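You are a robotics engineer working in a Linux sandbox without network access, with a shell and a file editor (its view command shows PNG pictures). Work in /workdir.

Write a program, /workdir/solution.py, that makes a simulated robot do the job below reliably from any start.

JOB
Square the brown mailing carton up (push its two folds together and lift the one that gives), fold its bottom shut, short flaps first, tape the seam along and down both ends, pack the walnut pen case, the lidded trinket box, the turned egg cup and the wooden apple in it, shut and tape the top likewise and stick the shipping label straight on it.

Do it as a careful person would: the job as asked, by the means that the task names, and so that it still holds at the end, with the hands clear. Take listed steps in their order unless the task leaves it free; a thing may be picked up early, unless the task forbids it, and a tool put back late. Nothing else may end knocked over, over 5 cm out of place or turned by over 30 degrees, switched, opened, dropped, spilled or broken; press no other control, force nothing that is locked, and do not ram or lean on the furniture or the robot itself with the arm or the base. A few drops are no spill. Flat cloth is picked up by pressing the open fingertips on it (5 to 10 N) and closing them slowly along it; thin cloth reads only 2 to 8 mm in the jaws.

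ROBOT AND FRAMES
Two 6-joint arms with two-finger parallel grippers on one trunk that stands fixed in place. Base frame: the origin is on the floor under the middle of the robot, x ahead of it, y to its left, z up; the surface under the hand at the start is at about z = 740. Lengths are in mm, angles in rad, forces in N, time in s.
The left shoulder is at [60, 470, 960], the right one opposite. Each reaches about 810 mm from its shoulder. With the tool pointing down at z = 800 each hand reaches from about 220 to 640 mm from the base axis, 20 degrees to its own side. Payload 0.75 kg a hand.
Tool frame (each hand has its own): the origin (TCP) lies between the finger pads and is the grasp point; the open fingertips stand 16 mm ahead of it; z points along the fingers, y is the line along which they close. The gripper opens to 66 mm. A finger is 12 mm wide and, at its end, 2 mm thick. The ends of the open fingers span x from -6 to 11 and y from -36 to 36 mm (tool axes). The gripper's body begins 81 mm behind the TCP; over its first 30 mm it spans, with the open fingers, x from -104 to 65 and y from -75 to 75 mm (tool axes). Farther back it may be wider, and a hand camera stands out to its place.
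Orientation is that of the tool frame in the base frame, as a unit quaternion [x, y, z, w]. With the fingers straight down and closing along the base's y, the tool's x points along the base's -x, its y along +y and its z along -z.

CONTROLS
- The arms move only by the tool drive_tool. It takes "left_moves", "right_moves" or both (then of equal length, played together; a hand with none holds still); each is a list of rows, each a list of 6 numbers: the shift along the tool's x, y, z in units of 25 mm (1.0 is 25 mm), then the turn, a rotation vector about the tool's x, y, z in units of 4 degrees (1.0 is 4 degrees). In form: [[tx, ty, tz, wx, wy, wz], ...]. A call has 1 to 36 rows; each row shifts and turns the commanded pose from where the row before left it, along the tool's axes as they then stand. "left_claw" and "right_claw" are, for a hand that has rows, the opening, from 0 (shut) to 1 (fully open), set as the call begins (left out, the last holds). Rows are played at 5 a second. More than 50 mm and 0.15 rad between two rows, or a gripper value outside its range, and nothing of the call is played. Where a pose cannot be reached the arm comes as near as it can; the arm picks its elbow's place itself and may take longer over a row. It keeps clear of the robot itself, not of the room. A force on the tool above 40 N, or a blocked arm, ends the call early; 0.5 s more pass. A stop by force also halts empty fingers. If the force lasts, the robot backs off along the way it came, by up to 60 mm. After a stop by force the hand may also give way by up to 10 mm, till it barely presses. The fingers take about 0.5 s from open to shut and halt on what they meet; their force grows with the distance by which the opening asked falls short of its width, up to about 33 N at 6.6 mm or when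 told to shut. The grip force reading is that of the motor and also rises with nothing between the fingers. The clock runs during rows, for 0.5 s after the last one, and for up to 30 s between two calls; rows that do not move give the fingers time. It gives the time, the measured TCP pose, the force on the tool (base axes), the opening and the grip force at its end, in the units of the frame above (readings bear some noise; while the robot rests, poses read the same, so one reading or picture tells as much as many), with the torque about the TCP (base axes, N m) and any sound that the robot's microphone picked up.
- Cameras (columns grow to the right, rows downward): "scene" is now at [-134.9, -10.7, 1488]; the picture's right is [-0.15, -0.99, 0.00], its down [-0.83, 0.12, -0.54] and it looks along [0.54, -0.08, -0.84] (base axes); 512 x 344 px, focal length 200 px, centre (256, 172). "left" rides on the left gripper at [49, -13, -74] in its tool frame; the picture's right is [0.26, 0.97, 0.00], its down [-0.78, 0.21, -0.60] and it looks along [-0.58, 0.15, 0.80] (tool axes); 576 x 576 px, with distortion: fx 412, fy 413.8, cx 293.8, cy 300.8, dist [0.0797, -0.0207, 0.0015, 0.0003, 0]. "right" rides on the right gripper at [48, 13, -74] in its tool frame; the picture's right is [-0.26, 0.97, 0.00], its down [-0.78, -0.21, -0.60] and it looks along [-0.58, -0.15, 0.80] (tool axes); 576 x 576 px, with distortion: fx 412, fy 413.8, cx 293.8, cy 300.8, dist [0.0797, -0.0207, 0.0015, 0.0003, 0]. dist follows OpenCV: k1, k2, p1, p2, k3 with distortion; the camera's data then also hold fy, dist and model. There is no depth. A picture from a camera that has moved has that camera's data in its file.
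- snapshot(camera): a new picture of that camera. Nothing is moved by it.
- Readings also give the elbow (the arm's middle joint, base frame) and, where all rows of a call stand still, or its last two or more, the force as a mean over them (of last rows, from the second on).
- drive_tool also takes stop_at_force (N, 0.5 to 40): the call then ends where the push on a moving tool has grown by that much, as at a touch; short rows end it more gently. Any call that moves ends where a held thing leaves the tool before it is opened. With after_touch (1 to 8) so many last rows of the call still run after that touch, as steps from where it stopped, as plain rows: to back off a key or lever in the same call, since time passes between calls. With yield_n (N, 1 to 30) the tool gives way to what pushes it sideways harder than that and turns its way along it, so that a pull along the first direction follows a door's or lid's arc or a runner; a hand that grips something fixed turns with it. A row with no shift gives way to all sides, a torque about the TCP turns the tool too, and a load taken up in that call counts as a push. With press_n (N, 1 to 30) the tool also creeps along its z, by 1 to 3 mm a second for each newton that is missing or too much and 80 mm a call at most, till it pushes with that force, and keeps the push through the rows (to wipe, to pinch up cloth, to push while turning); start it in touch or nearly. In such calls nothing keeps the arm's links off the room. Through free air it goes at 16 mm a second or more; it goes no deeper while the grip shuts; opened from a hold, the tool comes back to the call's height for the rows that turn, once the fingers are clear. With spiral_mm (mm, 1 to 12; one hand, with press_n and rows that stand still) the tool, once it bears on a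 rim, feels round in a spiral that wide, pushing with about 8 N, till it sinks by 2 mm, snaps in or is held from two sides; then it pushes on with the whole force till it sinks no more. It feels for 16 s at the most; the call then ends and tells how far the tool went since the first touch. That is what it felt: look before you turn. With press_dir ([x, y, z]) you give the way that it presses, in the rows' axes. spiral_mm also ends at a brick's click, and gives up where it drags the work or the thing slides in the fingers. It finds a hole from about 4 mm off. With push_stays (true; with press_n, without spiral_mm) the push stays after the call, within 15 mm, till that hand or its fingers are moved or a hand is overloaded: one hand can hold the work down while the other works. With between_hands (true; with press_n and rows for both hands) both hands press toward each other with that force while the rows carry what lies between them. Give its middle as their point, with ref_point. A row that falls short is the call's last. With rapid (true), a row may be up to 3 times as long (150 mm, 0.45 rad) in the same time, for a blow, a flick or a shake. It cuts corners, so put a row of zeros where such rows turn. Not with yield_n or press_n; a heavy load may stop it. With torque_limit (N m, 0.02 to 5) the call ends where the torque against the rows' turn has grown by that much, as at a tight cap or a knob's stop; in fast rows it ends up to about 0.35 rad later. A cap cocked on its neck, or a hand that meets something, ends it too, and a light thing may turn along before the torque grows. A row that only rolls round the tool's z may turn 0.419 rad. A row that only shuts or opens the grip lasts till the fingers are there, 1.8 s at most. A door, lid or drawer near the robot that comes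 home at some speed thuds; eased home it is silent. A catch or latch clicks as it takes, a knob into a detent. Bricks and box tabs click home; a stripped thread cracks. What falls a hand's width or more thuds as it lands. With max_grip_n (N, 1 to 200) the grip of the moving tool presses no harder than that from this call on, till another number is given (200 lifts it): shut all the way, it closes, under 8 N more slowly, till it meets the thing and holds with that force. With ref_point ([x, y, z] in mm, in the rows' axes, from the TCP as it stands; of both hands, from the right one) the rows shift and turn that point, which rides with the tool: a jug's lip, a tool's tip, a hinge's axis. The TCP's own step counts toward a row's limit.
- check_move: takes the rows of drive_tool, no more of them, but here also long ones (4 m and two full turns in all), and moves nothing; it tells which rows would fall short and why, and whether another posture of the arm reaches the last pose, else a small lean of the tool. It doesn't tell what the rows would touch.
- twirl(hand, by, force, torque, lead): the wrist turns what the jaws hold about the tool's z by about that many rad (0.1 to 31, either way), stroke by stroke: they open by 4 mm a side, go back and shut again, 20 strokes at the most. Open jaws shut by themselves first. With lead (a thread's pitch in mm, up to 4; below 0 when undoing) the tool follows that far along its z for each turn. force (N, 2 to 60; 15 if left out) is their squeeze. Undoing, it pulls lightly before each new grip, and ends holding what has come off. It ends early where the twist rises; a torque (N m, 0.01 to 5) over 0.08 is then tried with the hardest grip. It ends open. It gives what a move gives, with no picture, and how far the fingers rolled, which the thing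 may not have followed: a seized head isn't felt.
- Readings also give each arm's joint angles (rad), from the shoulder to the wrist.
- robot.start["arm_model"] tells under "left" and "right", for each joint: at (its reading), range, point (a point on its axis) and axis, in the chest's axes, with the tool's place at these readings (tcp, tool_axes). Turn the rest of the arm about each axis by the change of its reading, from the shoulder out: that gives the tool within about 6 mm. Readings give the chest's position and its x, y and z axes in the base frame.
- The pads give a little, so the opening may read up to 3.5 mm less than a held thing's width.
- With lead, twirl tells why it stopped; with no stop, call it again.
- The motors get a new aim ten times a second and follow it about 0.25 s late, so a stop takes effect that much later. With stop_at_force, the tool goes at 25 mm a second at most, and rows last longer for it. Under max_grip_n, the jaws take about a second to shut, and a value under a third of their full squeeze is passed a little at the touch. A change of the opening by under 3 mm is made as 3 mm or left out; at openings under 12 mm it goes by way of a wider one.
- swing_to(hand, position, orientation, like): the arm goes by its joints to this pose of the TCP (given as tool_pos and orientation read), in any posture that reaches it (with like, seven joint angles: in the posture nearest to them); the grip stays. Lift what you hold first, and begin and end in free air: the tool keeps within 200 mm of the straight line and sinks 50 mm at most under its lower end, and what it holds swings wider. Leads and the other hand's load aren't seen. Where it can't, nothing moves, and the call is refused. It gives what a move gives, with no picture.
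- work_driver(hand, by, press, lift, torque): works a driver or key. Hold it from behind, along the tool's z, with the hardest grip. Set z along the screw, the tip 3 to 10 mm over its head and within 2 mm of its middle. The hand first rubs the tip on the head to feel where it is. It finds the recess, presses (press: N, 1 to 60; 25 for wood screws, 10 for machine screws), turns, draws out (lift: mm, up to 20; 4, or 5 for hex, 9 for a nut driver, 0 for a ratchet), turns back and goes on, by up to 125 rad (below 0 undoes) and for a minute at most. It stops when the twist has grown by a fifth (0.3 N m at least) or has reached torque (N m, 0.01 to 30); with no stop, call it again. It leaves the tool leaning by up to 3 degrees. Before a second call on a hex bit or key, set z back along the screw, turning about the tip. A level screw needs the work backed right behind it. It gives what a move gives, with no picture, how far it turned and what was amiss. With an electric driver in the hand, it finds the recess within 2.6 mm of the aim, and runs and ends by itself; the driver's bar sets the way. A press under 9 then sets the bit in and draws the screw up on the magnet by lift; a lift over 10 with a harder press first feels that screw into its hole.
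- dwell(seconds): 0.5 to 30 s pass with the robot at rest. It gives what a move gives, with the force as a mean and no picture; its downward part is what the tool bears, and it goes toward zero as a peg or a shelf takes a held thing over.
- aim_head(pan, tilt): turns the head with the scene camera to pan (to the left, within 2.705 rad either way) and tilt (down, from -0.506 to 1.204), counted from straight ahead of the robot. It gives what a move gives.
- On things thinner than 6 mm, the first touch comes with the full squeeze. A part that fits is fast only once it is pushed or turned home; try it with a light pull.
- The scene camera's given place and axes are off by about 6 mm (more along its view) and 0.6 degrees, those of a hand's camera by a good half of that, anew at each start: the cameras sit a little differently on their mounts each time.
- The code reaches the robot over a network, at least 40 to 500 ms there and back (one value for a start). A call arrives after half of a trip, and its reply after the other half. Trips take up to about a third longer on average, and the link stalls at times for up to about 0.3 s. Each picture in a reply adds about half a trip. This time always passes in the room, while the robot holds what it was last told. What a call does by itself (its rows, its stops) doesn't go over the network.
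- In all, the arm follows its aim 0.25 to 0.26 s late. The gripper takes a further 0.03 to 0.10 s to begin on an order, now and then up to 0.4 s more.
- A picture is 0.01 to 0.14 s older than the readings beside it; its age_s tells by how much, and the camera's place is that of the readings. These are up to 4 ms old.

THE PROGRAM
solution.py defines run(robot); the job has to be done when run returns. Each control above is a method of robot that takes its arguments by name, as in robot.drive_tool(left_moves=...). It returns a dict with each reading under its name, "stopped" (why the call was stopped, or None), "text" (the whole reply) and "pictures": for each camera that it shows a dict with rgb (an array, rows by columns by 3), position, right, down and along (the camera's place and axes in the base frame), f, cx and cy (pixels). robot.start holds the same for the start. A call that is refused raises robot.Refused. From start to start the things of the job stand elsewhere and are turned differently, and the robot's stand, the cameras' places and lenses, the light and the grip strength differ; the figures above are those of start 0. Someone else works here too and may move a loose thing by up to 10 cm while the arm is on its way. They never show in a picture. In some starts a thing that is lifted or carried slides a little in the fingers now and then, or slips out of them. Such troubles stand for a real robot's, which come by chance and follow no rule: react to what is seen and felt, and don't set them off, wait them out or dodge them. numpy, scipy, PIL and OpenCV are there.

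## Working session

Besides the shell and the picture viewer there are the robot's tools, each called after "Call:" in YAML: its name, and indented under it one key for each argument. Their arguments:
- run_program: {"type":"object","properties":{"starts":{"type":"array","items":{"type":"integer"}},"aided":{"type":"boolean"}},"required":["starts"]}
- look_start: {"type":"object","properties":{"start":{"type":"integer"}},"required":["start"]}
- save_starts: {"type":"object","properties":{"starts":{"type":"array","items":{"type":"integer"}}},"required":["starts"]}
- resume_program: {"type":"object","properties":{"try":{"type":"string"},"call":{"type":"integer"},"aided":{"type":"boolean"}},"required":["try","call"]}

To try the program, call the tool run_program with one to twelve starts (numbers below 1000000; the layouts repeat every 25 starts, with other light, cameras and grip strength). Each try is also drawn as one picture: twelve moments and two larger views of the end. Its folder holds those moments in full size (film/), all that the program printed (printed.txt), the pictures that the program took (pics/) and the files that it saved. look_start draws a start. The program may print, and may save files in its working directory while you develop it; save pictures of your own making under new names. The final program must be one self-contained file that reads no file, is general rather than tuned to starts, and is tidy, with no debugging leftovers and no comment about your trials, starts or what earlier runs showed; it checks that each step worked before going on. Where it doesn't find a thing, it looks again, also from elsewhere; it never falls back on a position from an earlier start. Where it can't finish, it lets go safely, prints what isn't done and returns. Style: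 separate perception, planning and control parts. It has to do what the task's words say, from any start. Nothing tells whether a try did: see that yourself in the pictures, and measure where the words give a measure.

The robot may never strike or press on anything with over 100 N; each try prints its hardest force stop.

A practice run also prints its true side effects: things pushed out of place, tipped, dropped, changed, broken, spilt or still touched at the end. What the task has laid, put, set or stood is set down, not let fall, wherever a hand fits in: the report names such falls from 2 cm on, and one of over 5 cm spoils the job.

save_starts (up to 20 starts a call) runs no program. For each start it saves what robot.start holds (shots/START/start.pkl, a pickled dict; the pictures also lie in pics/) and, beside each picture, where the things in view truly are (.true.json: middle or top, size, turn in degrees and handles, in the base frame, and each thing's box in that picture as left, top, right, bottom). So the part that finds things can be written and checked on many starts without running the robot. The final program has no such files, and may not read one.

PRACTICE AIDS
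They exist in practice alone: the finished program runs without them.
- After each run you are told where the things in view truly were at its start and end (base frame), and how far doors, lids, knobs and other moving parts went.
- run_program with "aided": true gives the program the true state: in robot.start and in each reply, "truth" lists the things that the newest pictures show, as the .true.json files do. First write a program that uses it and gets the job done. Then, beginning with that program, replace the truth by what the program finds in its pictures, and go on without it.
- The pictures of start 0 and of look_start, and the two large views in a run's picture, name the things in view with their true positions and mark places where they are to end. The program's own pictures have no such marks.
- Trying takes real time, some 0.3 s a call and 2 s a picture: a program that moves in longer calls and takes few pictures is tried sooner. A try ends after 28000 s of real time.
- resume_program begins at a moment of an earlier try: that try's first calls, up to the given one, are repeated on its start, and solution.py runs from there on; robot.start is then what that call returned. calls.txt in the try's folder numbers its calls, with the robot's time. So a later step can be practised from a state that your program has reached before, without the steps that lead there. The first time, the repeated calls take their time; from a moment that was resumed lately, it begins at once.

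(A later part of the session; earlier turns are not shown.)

```bash
cd /workdir && ls -la . src ex tools && wc -l src/* ex/*
```

```text
.:
total 108
drwxr-xr-x 11 agent agent  4096 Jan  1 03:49 .
drwxr-xr-x 22 root  root   4096 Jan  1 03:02 ..
drwxr-xr-x  2 agent agent  4096 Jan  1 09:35 __pycache__
drwxr-xr-x  2 agent agent  4096 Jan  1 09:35 ex
drwxr-xr-x  2 agent agent  4096 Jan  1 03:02 pics
drwxr-xr-x 41 agent agent  4096 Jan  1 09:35 runs
drwxr-xr-x 27 agent agent  4096 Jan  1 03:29 shots
-rw-r--r--  1 agent agent 56371 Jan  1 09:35 solution.py
drwxr-xr-x  2 agent agent  4096 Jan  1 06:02 src
drwxr-xr-x  3 agent agent  4096 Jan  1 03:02 start0
drwxr-xr-x  3 agent agent  4096 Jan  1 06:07 tmp
drwxr-xr-x  2 agent agent  4096 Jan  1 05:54 tools

ex:
total 108
drwxr-xr-x  2 agent agent  4096 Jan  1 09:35 .
drwxr-xr-x 11 agent agent  4096 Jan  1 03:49 ..
-rw-r--r--  1 agent agent 14172 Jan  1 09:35 dev.py
-rw-r--r--  1 agent agent  1443 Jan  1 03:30 e1.py
-rw-r--r--  1 agent agent  2018 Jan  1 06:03 e10.py
-rw-r--r--  1 agent agent  1585 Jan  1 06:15 e11.py
-rw-r--r--  1 agent agent  1558 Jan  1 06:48 e12.py
-rw-r--r--  1 agent agent  1731 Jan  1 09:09 e13.py
-rw-r--r--  1 agent agent  1313 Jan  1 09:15 e14.py
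-rw-r--r--  1 agent agent  1105 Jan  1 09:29 e15.py
-rw-r--r--  1 agent agent   820 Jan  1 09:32 e16.py
-rw-r--r--  1 agent agent   848 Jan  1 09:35 e17.py
-rw-r--r--  1 agent agent  2194 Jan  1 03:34 e2.py
-rw-r--r--  1 agent agent  1566 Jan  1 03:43 e3.py
-rw-r--r--  1 agent agent   673 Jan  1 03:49 e4.py
-rw-r--r--  1 agent agent  1190 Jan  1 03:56 e5.py
-rw-r--r--  1 agent agent  2064 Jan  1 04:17 e6.py
-rw-r--r--  1 agent agent  1614 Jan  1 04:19 e7.py
-rw-r--r--  1 agent agent  1135 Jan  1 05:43 e8.py
-rw-r--r--  1 agent agent  1150 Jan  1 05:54 e9.py
-rw-r--r--  1 agent agent  2522 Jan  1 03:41 kin.py
-rw-r--r--  1 agent agent  2594 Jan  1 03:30 lib0.py
-rw-r--r--  1 agent agent  4602 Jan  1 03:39 vis.py

src:
total 64
drwxr-xr-x  2 agent agent 4096 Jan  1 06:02 .
drwxr-xr-x 11 agent agent 4096 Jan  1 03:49 ..
-rw-r--r--  1 agent agent 3164 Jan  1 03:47 10_geometry.py
-rw-r--r--  1 agent agent 4443 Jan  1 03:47 20_arm.py
-rw-r--r--  1 agent agent 3511 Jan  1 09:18 25_things.py
-rw-r--r--  1 agent agent 7103 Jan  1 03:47 30_camera.py
-rw-r--r--  1 agent agent 7177 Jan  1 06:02 32_carton.py
-rw-r--r--  1 agent agent 4578 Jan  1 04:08 40_paths.py
-rw-r--r--  1 agent agent 4788 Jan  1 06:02 42_routes.py
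-rw-r--r--  1 agent agent 6587 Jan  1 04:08 50_control.py

tools:
total 32
drwxr-xr-x  2 agent agent 4096 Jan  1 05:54 .
drwxr-xr-x 11 agent agent 4096 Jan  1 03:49 ..
-rwxr-xr-x  1 agent agent  202 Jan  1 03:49 build.sh
-rwxr-xr-x  1 agent agent  150 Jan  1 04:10 last.sh
-rw-r--r--  1 agent agent 3024 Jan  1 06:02 mock.py
-rw-r--r--  1 agent agent  852 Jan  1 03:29 mont.py
-rw-r--r--  1 agent agent 1519 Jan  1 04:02 off.py
-rw-r--r--  1 agent agent  912 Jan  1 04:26 vm.py
  117 src/10_geometry.py
   98 src/20_arm.py
   85 src/25_things.py
  143 src/30_camera.py
  151 src/32_carton.py
   91 src/40_paths.py
  101 src/42_routes.py
  142 src/50_control.py
  228 ex/dev.py
   28 ex/e1.py
   30 ex/e10.py
   20 ex/e11.py
   27 ex/e12.py
   25 ex/e13.py
   21 ex/e14.py
   19 ex/e15.py
   13 ex/e16.py
   11 ex/e17.py
   41 ex/e2.py
   23 ex/e3.py
   12 ex/e4.py
   29 ex/e5.py
   25 ex/e6.py
   22 ex/e7.py
   17 ex/e8.py
   13 ex/e9.py
   49 ex/kin.py
   51 ex/lib0.py
   74 ex/vis.py
 1706 total
```

```bash
cd /workdir && cat src/10_geometry.py src/20_arm.py src/25_things.py
```

```text
"""Sets up a flat mailing carton, packs it, tapes it and labels it with two light arms.

Parts, in this order: geometry, arm model, perception, planning, control, the job.
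Lengths are in mm and angles in rad unless a name says degrees.
"""
import itertools

import cv2
import numpy as np
from scipy.optimize import least_squares
from scipy.spatial.transform import Rotation

# ======================================================================================
# Geometry
# ======================================================================================

X, Y, Z = np.eye(3)
TABLE = 740.0
DEG = np.pi / 180


class Failed(Exception):
    """A step could not be done, or its check did not pass."""


def unit(v):
    v = np.asarray(v, float)
    return v / np.linalg.norm(v)


def rx(a):
    c, s = np.cos(a), np.sin(a)
    return np.array([[1, 0, 0], [0, c, -s], [0, s, c]])


def ry(a):
    c, s = np.cos(a), np.sin(a)
    return np.array([[c, 0, s], [0, 1, 0], [-s, 0, c]])


def rz(a):
    c, s = np.cos(a), np.sin(a)
    return np.array([[c, -s, 0], [s, c, 0], [0, 0, 1]])


def turn(vector):
    return cv2.Rodrigues(np.asarray(vector, float))[0]


def turn_vector(matrix):
    return Rotation.from_matrix(matrix).as_rotvec()


def wrap(angle, period=2 * np.pi):
    return (angle + period / 2) % period - period / 2


def axes(z, x):
    """The rotation whose z axis is z and whose x axis is as near to x as can be."""
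    z = unit(z)
    x = unit(x - z * np.dot(x, z))
    return np.column_stack([x, np.cross(z, x), z])


class Pose:
    """A place p and a rotation R. pose @ other chains poses, pose(points) maps points."""

    def __init__(self, p=(0, 0, 0), R=np.eye(3)):
        self.p = np.array(p, float)
        self.R = np.array(R, float)

    def __matmul__(self, other):
        return Pose(self.p + self.R @ other.p, self.R @ other.R)

    def __call__(self, points):
        return np.asarray(points, float) @ self.R.T + self.p

    def inverse(self):
        return Pose(-self.R.T @ self.p, self.R.T)

    def shifted(self, shift):
        return Pose(self.p + shift, self.R)

    def backed(self, distance):
        """The pose drawn back along its own z axis."""
        return self.shifted(-distance * self.R[:, 2])

    def turned(self, vector, about):
        R = turn(vector)
        return Pose(about + R @ (self.p - about), R @ self.R)

    def toward(self, other, share):
        return Pose(self.p + (other.p - self.p) * share,
                    self.R @ turn(turn_vector(self.R.T @ other.R) * share))

    def apart(self, other):
        """Distance and angle to another pose."""
        cosine = (np.sum(self.R * other.R) - 1) / 2
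        return np.linalg.norm(other.p - self.p), np.arccos(np.clip(cosine, -1, 1))

    @property
    def yaw(self):
        return np.arctan2(self.R[1, 0], self.R[0, 0])


def on_table(x, y, yaw=0.0):
    return Pose([x, y, TABLE], rz(yaw))


CORNER_SIGNS = np.array(list(itertools.product((-1.0, 1.0), repeat=3)))
BOX_EDGES = [(i, j) for i in range(8) for j in range(i + 1, 8) if i ^ j in (1, 2, 4)]


def box_corners(pose, size):
    return pose(CORNER_SIGNS * np.asarray(size) / 2)


# ======================================================================================
# Arm model
# ======================================================================================

HANDS = ("left", "right")
JOINT_RANGE = np.array([[-3.054, 3.054], [-1.815, 1.221], [0.035, 3.106],
                        [-3.054, 3.054], [-1.832, 2.199], [-3.054, 3.054]])
JOINT_STIFFNESS = np.array([80.0, 530.0, 450.0, 70.0, 120.0, 20.0])    # N m / rad
UPPER_ARM = np.array([60.0, 0.0, 300.0])
FOREARM = 300.0
WRIST_TO_TCP = 199.7
FINGERTIP = 16.0
FULL_GAP = 66.0
TOOL_AXES = ry(np.pi / 2)
CAMERA_MOUNT = {"left": Pose([48.6, -13, -74.2], turn(np.array([-31.17, -23.98, 72.42]) * DEG)),
                "right": Pose([48.6, 13, -74.2], turn(np.array([-25.65, -33.32, 100.8]) * DEG))}


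class Arm:
    """Kinematics of one arm, with the errors of its joint readings and camera mount."""

    def __init__(self, name):
        self.name = name
        self.side = 1.0 if name == "right" else -1.0
        self.shoulder = np.array([60.0, -470.0 * self.side, 960.0])
        self.errors = np.zeros(12)    # six joint offsets, then the camera's shift and turn

    @property
    def offsets(self):
        return self.errors[:6]

    @property
    def mount(self):
        nominal = CAMERA_MOUNT[self.name]
        return Pose(nominal.p + self.errors[6:9], turn(self.errors[9:]) @ nominal.R)

    def chain(self, q):
        """The tool's pose, and a point on and the direction of each joint's axis."""
        s = self.side
        waist = rz(s * q[0])
        elbow = self.shoulder + waist @ ry(q[1]) @ UPPER_ARM
        fore = waist @ ry(q[1] + q[2] - np.pi / 2)
        wrist = elbow + FOREARM * fore[:, 0]
        hand = fore @ rx(s * q[3]) @ ry(q[4])
        tool = Pose(wrist + WRIST_TO_TCP * hand[:, 0], hand @ rx(s * q[5]) @ TOOL_AXES)
        points = np.array([self.shoulder, self.shoulder, elbow, wrist, wrist, wrist])
        directions = np.array([s * Z, waist[:, 1], waist[:, 1], s * fore[:, 0], hand[:, 1],
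                               s * hand[:, 0]])
        return tool, points, directions

    def tool(self, q):
        return self.chain(q)[0]

    def joints(self, pose, near=None):
        """Joint angles for a tool pose (None if too far), nearest to the given ones."""
        s = self.side
        wrist = pose.p - WRIST_TO_TCP * pose.R[:, 2] - self.shoulder
        out, upper = np.hypot(wrist[0], wrist[1]), np.linalg.norm(UPPER_ARM)
        cosine = (wrist @ wrist - upper ** 2 - FOREARM ** 2) / (2 * upper * FOREARM)
        if abs(cosine) > 1:
            return None
        bend, crook = np.arccos(cosine), np.arctan2(UPPER_ARM[0], UPPER_ARM[2])
        waist = np.arctan2(wrist[1], wrist[0])
        lift = (np.arctan2(out, wrist[2]) - crook
                - np.arctan2(FOREARM * np.sin(bend), upper + FOREARM * cosine))
        M = (rz(waist) @ ry(lift + bend + crook - np.pi / 2)).T @ pose.R @ TOOL_AXES.T
        options = [np.array([s * waist, lift, bend + crook,
                             s * np.arctan2(k * M[1, 0], -k * M[2, 0]),
                             k * np.arccos(np.clip(M[0, 0], -1, 1)),
                             s * np.arctan2(k * M[0, 1], k * M[0, 2])]) for k in (1, -1)]
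        if near is None:
            return options[0]
        return min(options, key=lambda q: np.abs(q - near)[3:].sum())

    def spare(self, q):
        """How far the joints are from their limits and from the stretched arm."""
        if q is None:
            return -1.0
        motor = q - self.offsets
        return min(np.min(motor - JOINT_RANGE[:, 0]), np.min(JOINT_RANGE[:, 1] - motor),
                   (motor[2] - 0.35) / 2)

    def torques(self, q, force, point):
        """Joint torques (N m) that go with a force at a point."""
        _, points, directions = self.chain(q)
        return np.sum(np.cross(point - points, force) * directions, axis=1) / 1000

    def friction_lag(self, q, sense):
        """By how much the joints rest off their command after moving in the given sense."""
        tool, points, _ = self.chain(q)
        outward = rz(self.side * q[0])[:, 0]
        reach = (np.array([points[2], points[3], tool.p]) - self.shoulder) @ outward / 1000
        load = reach @ [8.3, 8.9, 3.6]
        middle = np.array([0, 0.07 * load, 0.0, 0, 0.1, 0])
        half = np.array([0.15, 0.25 + 0.08 * abs(load), 0.48, 0.25, 0.2, 0.15])
        return (middle - half * sense) * DEG


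# ======================================================================================
# Models of the things
# ======================================================================================

LONG, SHORT, HEIGHT, FLAP, CARD = 210.0, 140.0, 101.0, 71.0, 3.4
SQUARE = np.pi / 2


class Block:
    """A box-shaped solid: its middle's pose and its size."""

    def __init__(self, pose, size):
        self.pose, self.size = pose, np.array(size, float)

    @property
    def corners(self):
        return box_corners(self.pose, self.size)

    def placed(self, pose):
        return Block(pose @ self.pose, self.size)


def block(low, high):
    low, high = np.array(low, float), np.array(high, float)
    return Block(Pose((low + high) / 2), high - low)


class Carton:
    """The carton. Its frame lies in the tube's middle, x along the long walls and z toward the
    end that is worked on. Walls 0 to 3 face -y, +x, +y and -x. lean is the short walls' angle
    to x; flaps holds the inward angles of the four flaps at the +z end, then at the other."""

    def __init__(self, pose, lean=SQUARE, flaps=None):
        self.pose, self.lean = pose, lean
        self.flaps = np.zeros((2, 4)) if flaps is None else np.array(flaps, float)

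    def placed(self, pose):
        return Carton(pose, self.lean, self.flaps)

    def wall(self, k):
        """The middle of a wall's inner face: x along the wall, y into the carton."""
        middle = (X * LONG / 2 if k % 2 else -rz(self.lean)[:, 0] * SHORT / 2) * (1 if k < 2 else -1)
        return self.pose @ Pose(middle, rz((self.lean if k % 2 else 0) + np.pi * (k // 2)))

    def hinge(self, k, end=0):
        """The middle of a flap's crease: x along it, y into the carton, z out of the tube."""
        return (self.wall(k) @ Pose(R=ry(np.pi * end))
                @ Pose([0, -CARD / 2, HEIGHT / 2 - 3.6 * (k % 2)]))

    def flap(self, k, end=0, angle=None):
        """As hinge, but with z along the flap."""
        return self.hinge(k, end) @ Pose(R=rx(-(self.flaps[end, k] if angle is None else angle)))

    def blocks(self):
        """Each wall, followed by its two flaps."""
        parts = []
        for k, width in enumerate((LONG, SHORT) * 2):
            tall = HEIGHT / 2 - 3.6 * (k % 2)
            parts.append(block([-width / 2 - 1, -CARD, -tall], [width / 2 + 1, 0, tall])
                         .placed(self.wall(k)))
            sheet = block([2.5 - width / 2, -CARD / 2, 0], [width / 2 - 2.5, CARD / 2, FLAP])
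            parts += [sheet.placed(self.flap(k, end)) for end in (0, 1)]
        return parts

    def boxes(self):
        return np.array([part.corners for part in self.blocks()])


def lying_carton(place, lean, flaps=None):
    """The carton on its front wall, with the bottom as the end that is worked on. place lies
    under that wall's middle, with x from the left fold to the right one and y to the top."""
    middle = [np.cos(lean) * SHORT / 2, 0, np.sin(lean) * SHORT / 2 + CARD]
    return Carton(place @ Pose(middle, rx(np.pi / 2)), lean, flaps)


# The tape gun's frame lies on the table under its middle, with x to the nose.
GUN_PARTS = [block([-154, -28, 13], [-20, -5, 45]), block([-18, -45, 0], [90, 64, 56]),
             block([60, -63, 0], [154, -20, 56])]
ROLLER, ROLLER_RADIUS = np.array([141.5, -50.7, 29.0]), 12.0

FIXTURES = [block([-400, -1500, 600], [1500, 1500, TABLE]),
            block([-400, -800, 770], [190, 800, 828]),
            block([740, -700, TABLE], [1000, 700, 1050])]
```

```bash
cd /workdir && cat src/30_camera.py src/32_carton.py
```

```text
# ======================================================================================
# Perception: cameras and outlines
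# ======================================================================================


class View:
    """A picture with the pose of its camera (x right, y down, z along the view)."""

    def __init__(self, picture, hand=None, motor=None):
        self.rgb = np.asarray(picture["rgb"])
        self.hand, self.motor = hand, motor
        u, _, v = np.linalg.svd(np.column_stack([picture[k] for k in ("right", "down", "along")]))
        self.pose = Pose(picture["position"], u @ v)
        self.focal = np.array([picture["f"], picture.get("fy", picture["f"])], float)
        self.centre = np.array([picture["cx"], picture["cy"]]) - 0.5
        self.dist = np.array(picture.get("dist", np.zeros(5)), float)
        self.size = np.array(self.rgb.shape[1::-1])
        self.smooth = cv2.GaussianBlur(self.rgb.astype(np.float32), (0, 0), 0.7)
        total = self.smooth.sum(axis=2) + 20
        self.warmth = (self.smooth[..., 0] - self.smooth[..., 2]) / total

    def project(self, points, pose=None):
        pose = pose or self.pose
        local = (np.asarray(points, float) - pose.p) @ pose.R
        xy = np.clip(local[..., :2] / np.maximum(local[..., 2:], 1.0), -3, 3)
        x, y = xy[..., 0], xy[..., 1]
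        k1, k2, p1, p2, _ = self.dist
        r = np.minimum(x * x + y * y, 2.0)
        gain = 1 + k1 * r + k2 * r * r
        bent = np.stack([x * gain + 2 * p1 * x * y + p2 * (r + 2 * x * x),
                         y * gain + p1 * (r + 2 * y * y) + 2 * p2 * x * y], axis=-1)
        return bent * self.focal + self.centre

    def rays(self, pixels):
        pixels = np.asarray(pixels, float)
        flat = ((pixels - self.centre) / self.focal).reshape(-1, 1, 2)
        xy = cv2.undistortPoints(flat, np.eye(3), self.dist).reshape(pixels.shape)
        return np.concatenate([xy, np.ones_like(xy[..., :1])], axis=-1) @ self.pose.R.T

    def at_height(self, pixels, z):
        rays = self.rays(pixels)
        return self.pose.p + rays * ((z - self.pose.p[2]) / rays[..., 2:])

    def holds(self, pixels, margin=0):
        return np.all((pixels >= margin) & (pixels <= self.size - 1 - margin), axis=-1)

    def sample(self, image, pixels):
        pixels = np.asarray(pixels, np.float32)
        grid = pixels.reshape(-1, 1, 2) if pixels.ndim == 2 else pixels
        values = cv2.remap(image, grid, None, cv2.INTER_LINEAR, borderMode=cv2.BORDER_REPLICATE)
        return values[:, 0] if pixels.ndim == 2 else values

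    def covered(self, solids):
        """The mask of the pixels that convex solids (arrays of points) cover."""
        mask = np.zeros(self.rgb.shape[:2], np.uint8)
        for points in solids:
            hull = cv2.convexHull(np.round(self.project(points) * 8).astype(np.int32))
            cv2.fillConvexPoly(mask, hull, 1, shift=3)
        return mask


def edge_points(corners, count=5):
    shares = np.linspace(0, 1, count)[:, None]
    return np.concatenate([corners[i] + (corners[j] - corners[i]) * shares for i, j in BOX_EDGES])


class Outline:
    """Points on the outline of a set of boxes in one view, and where the picture has them."""

    def __init__(self, view, boxes, step=6.0):
        self.view = view
        rows = []
        for k, corners in enumerate(boxes):
            spans = corners[[4, 2, 1]] - corners[0]
            for i, j in BOX_EDGES:
                facing = [(CORNER_SIGNS[i, a] * spans[a]) @ (view.pose.p - corners[i]) > 0
                          for a in range(3) if CORNER_SIGNS[i, a] == CORNER_SIGNS[j, a]]
                count = int(np.linalg.norm(corners[j] - corners[i]) / step)
                if facing[0] != facing[1]:
                    rows += [(k, i, j, (n + 0.5) / count) for n in range(count)]
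        self.rows = np.array(rows)
        box, first, second = self.rows[:, :3].astype(int).T
        points = self.points(boxes)
        self.pixels = view.project(points)
        along = view.project(points + (boxes[box, second] - boxes[box, first]) * 0.01) - self.pixels
        normals = along[:, ::-1] * [1, -1] / (np.linalg.norm(along, axis=1)[:, None] + 1e-9)
        outward = self.pixels - view.project(boxes[box].mean(axis=1))
        self.normals = normals * np.sign(np.sum(outward * normals, axis=1))[:, None]
        mask = view.covered([edge_points(corners) for corners in boxes])
        free = view.holds(self.pixels, 4)
        for distance in (1.6, 4, 8):
            free &= view.sample(mask, np.round(self.pixels + distance * self.normals)) == 0
        self.keep(free)

    def keep(self, chosen):
        self.rows, self.pixels = self.rows[chosen], self.pixels[chosen]
        self.normals = self.normals[chosen]

    def points(self, boxes):
        box, first, second = self.rows[:, :3].astype(int).T
        share = self.rows[:, 3:]
        return boxes[box, first] * (1 - share) + boxes[box, second] * share

    def snap(self, reach):
        """Moves each point to the step from card to table within reach; drops those with none."""
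        if len(self.rows):
            self.pixels, found = find_steps(self.view, self.view.warmth, self.pixels, self.normals,
                                            reach, 0.06, -0.04)
            self.keep(found)
        return self

    def misses(self, boxes, camera=None):
        gap = self.view.project(self.points(boxes), camera) - self.pixels
        return np.sum(gap * self.normals, axis=1)


def find_steps(view, image, pixels, normals, reach, inside, outside):
    """Along each normal, the steepest fall from above inside to below outside."""
    steps = np.arange(-reach - 4, reach + 4.01, 0.5)
    values = view.sample(image, pixels[:, None] + steps[None, :, None] * normals[:, None])
    fall = values[:, 6:-10] - values[:, 10:-6]
    score = np.where((values[:, :-16] > inside) & (values[:, 16:] < outside), fall, 0)
    best, each = score.argmax(axis=1), np.arange(len(pixels))
    found = (score[each, best] > 0.3 * abs(inside - outside)) & (best > 0) & (best < fall.shape[1] - 1)
    best = np.clip(best, 1, fall.shape[1] - 2)
    before, at, after = (fall[each, best + k] for k in (-1, 0, 1))
    fine = np.clip(0.5 * (before - after) / np.minimum(before - 2 * at + after, -1e-6), -1, 1)
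    return pixels + normals * (steps[8:-8][best] + 0.5 * fine)[:, None], found


def robust_fit(misses, start, spread, scale, centre=None, rounds=4):
    """Gauss-Newton fit that discounts misses beyond scale, with a prior of the given spread."""
    x, spread = np.array(start, float), np.asarray(spread, float)
    centre = x.copy() if centre is None else centre
    for _ in range(rounds):
        r = misses(x)
        J = np.column_stack([(misses(x + 1e-3 * step) - r) * 1e3 for step in np.diag(spread)])
        weight = 1 / (1 + (r / scale) ** 2)
        information = J.T @ (J * weight[:, None]) + np.eye(len(x)) * 4
        x -= spread * np.linalg.solve(information, J.T @ (r * weight) + 4 * (x - centre) / spread)
    return x, 2 * spread * np.sqrt(np.diag(np.linalg.inv(information)))


# ======================================================================================
# Perception: the carton, and the arms' errors as measured against it
# ======================================================================================


def flat_carton(pose):
    """The boxes of the flat carton. Its x runs from the left fold to the right one, its y to
    the top flaps, and its origin lies under the middle of the lower long wall."""
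    low, high, layer = CARD / 2, CARD / 2 + SHORT * np.sin(2 * DEG), 3.3
    left, right = -LONG / 2, LONG / 2 + SHORT
    boxes = []
    for x0, z0, x1, z1 in ((left, low, left + LONG, low), (left + LONG, low, right, high),
                           (right - LONG, high + layer, right, high + layer),
                           (left, low + layer, left + SHORT, high + layer)):
        wall = pose @ Pose([(x0 + x1) / 2, 0, (z0 + z1) / 2], ry(-np.arctan2(z1 - z0, x1 - x0)))
        hinge = HEIGHT / 2 - (0 if x1 - x0 > SHORT + 1 else 3.6)
        boxes.append(box_corners(wall, [x1 - x0 + 2, HEIGHT, CARD]))
        for end in (-1, 1):
            flap = wall @ Pose([0, end * (hinge + FLAP / 2), 0])
            boxes.append(box_corners(flap, [x1 - x0 - 5, FLAP + 0.6, CARD]))
    return np.array(boxes)


def flat_middle(pose):
    return pose([SHORT / 2, 0, 5])


def top_view(view, image, z, low, high, cell):
    """The image as seen from straight above, on the plane at height z; rows go along x."""
    x, y = np.meshgrid(np.arange(low[0], high[0], cell), np.arange(low[1], high[1], cell),
                       indexing="ij")
    pixels = view.project(np.stack([x, y, np.full_like(x, z)], axis=-1))
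    return view.sample(image, pixels), view.holds(pixels)


def find_flat_carton(view):
    """The flat carton's pose from the head's picture, or None."""
    low, cell = np.array([60.0, -800.0]), 4.0
    warmth, seen = top_view(view, view.warmth, TABLE + 8, low, (900, 500), cell)
    bright = top_view(view, view.smooth.max(axis=2), TABLE + 8, low, (900, 500), cell)[0]
    score = (((warmth > 0.11) & (warmth < 0.36) & (bright > 80)) * 1.0 - (warmth < -0.04)) * seen
    grid = np.stack(np.meshgrid(*[np.arange(-62, 63) * cell] * 2, indexing="ij"), axis=-1)
    half, best = np.array([(LONG + SHORT) / 2, HEIGHT / 2 + FLAP]), (0.0, None)
    for yaw in np.arange(-180, 0, 3) * DEG:
        beyond = np.max(np.abs(grid @ rz(yaw)[:2, :2]) - half, axis=-1)
        inside, rim = beyond < 0, (beyond > 0) & (beyond < 20)
        fit = cv2.filter2D(score, -1, inside / inside.sum() - 0.3 * rim / rim.sum(),
                           borderType=cv2.BORDER_CONSTANT)
        peak = np.unravel_index(fit.argmax(), fit.shape)
        if fit[peak] > best[0]:
            best = (fit[peak], on_table(*(low + cell * np.array(peak)), yaw) @ Pose(-X * SHORT / 2))
    if best[0] < 0.75:
        return None
    return refit_flat_carton([view], best[1], (5, 3, 2))


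def refit_flat_carton(views, pose, reaches):
    x = np.array([*pose.p[:2], pose.yaw])
    for reach in reaches:
        outlines = [Outline(view, flat_carton(on_table(*x))).snap(reach) for view in views]

        def misses(x):
            boxes = flat_carton(on_table(*x))
            return np.concatenate([outline.misses(boxes) for outline in outlines])

        x, _ = robust_fit(misses, x, [30, 30, 0.2], max(reach / 5, 0.7))
    return on_table(*x)


def lock_on(view, boxes):
    """The boxes' outline in a view whose camera may be off by some degrees, or None."""
    guess = view.pose
    x, spread = np.zeros(6), np.array([15.0] * 3 + [0.06] * 3)

    def camera(x):
        return Pose(guess.p + x[:3], turn(x[3:]) @ guess.R)

    for reach in (70, 50, 30, 15, 8, 4, 3):
        outline = Outline(view, boxes).snap(reach)
        if len(outline.rows) < 40:
            break
        x, _ = robust_fit(lambda x: outline.misses(boxes, camera(x)), x, spread, reach / 4,
                          np.zeros(6))
        view.pose = camera(x)
    view.pose = guess
    if len(outline.rows) < 60 or np.median(np.abs(outline.misses(boxes, camera(x)))) > 0.7:
        return None
    return outline


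ERROR_SPREAD = np.r_[np.array([1.0, 0.5, 0.5, 3.0, 1.0, 4.0]) * DEG, [4.0] * 3, [0.3 * DEG] * 3]


class Fingertips:
    """The outline of a hand's open fingertips in its own camera, which tells how that is mounted."""

    EDGES = (([-0.8, 33, 16], [8.4, 33, 16]), ([8.4, 33, 16], [15.9, 33, -4]),
             ([-0.8, 32.6, 16], [-7.8, 34.4, -4]))

    def __init__(self, views):
        self.view, self.hand = views[0], views[0].hand
        ends = np.array([np.array(edge) * [1, side, 1] for side in (-1, 1) for edge in self.EDGES])
        shares = np.linspace(0.15, 0.85, 9)[None, :, None]
        self.points = (ends[:, :1] * (1 - shares) + ends[:, 1:] * shares).reshape(-1, 3)
        ahead = self.points + 0.01 * np.repeat(ends[:, 1] - ends[:, 0], 9, axis=0)
        inner = self.points * [0, 1.1, 1] + [4, 0, -8]
        brightest = np.max([view.smooth.max(axis=2) for view in views], axis=0)
        probe = Arm(self.hand)
        core = self.view.project([[4, -40, -6], [4, 40, -6]], probe.mount)
        level = np.median(self.view.sample(brightest, core))
        dark = np.clip(1 - (brightest - level) / (0.45 * level + 10), -1, 1).astype(np.float32)

        def misses(mount_errors):
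            probe.errors[6:] = mount_errors
            return self.misses(probe)

        for reach in (28, 16, 8, 4, 3):
            pixels = self.view.project(self.points, probe.mount)
            along = self.view.project(ahead, probe.mount) - pixels
            normals = along[:, ::-1] * [1, -1] / np.linalg.norm(along, axis=1)[:, None]
            outward = pixels - self.view.project(inner, probe.mount)
            self.normals = normals * np.sign(np.sum(outward * normals, axis=1))[:, None]
            self.pixels, self.found = find_steps(self.view, dark, pixels, self.normals, reach, 0.3, -0.2)
            misses(robust_fit(misses, probe.errors[6:], ERROR_SPREAD[6:], reach / 4, np.zeros(6))[0])

    def misses(self, arm):
        gap = self.view.project(self.points, arm.mount) - self.pixels
        return np.sum(gap * self.normals, axis=1) * self.found


def calibrate(arms, outlines, fingertips, carton):
    """Fits both arms' errors and the flat carton's pose to outlines from the hand cameras.
    Returns that pose and each outline's median miss in pixels."""

    def each(x):
        arms["left"].errors, arms["right"].errors = x[:12], x[12:24]
        boxes = flat_carton(on_table(*x[24:]))
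        return ([o.misses(boxes, camera_pose(arms[o.view.hand], o.view.motor)) for o in outlines]
                + [tips.misses(arms[tips.hand]) for tips in fingertips])

    x = np.r_[arms["left"].errors, arms["right"].errors, carton.p[:2], carton.yaw]
    centre, spread = np.r_[np.zeros(24), x[24:]], np.r_[ERROR_SPREAD, ERROR_SPREAD, 30, 30, 0.1]
    for scale in (30, 4, 1):
        x, _ = robust_fit(lambda x: np.concatenate(each(x)), x, spread, scale, centre, rounds=2)
    return on_table(*x[24:]), [np.median(np.abs(miss)) for miss in each(x)]


def camera_pose(arm, motor):
    return arm.tool(motor + arm.offsets) @ arm.mount
```

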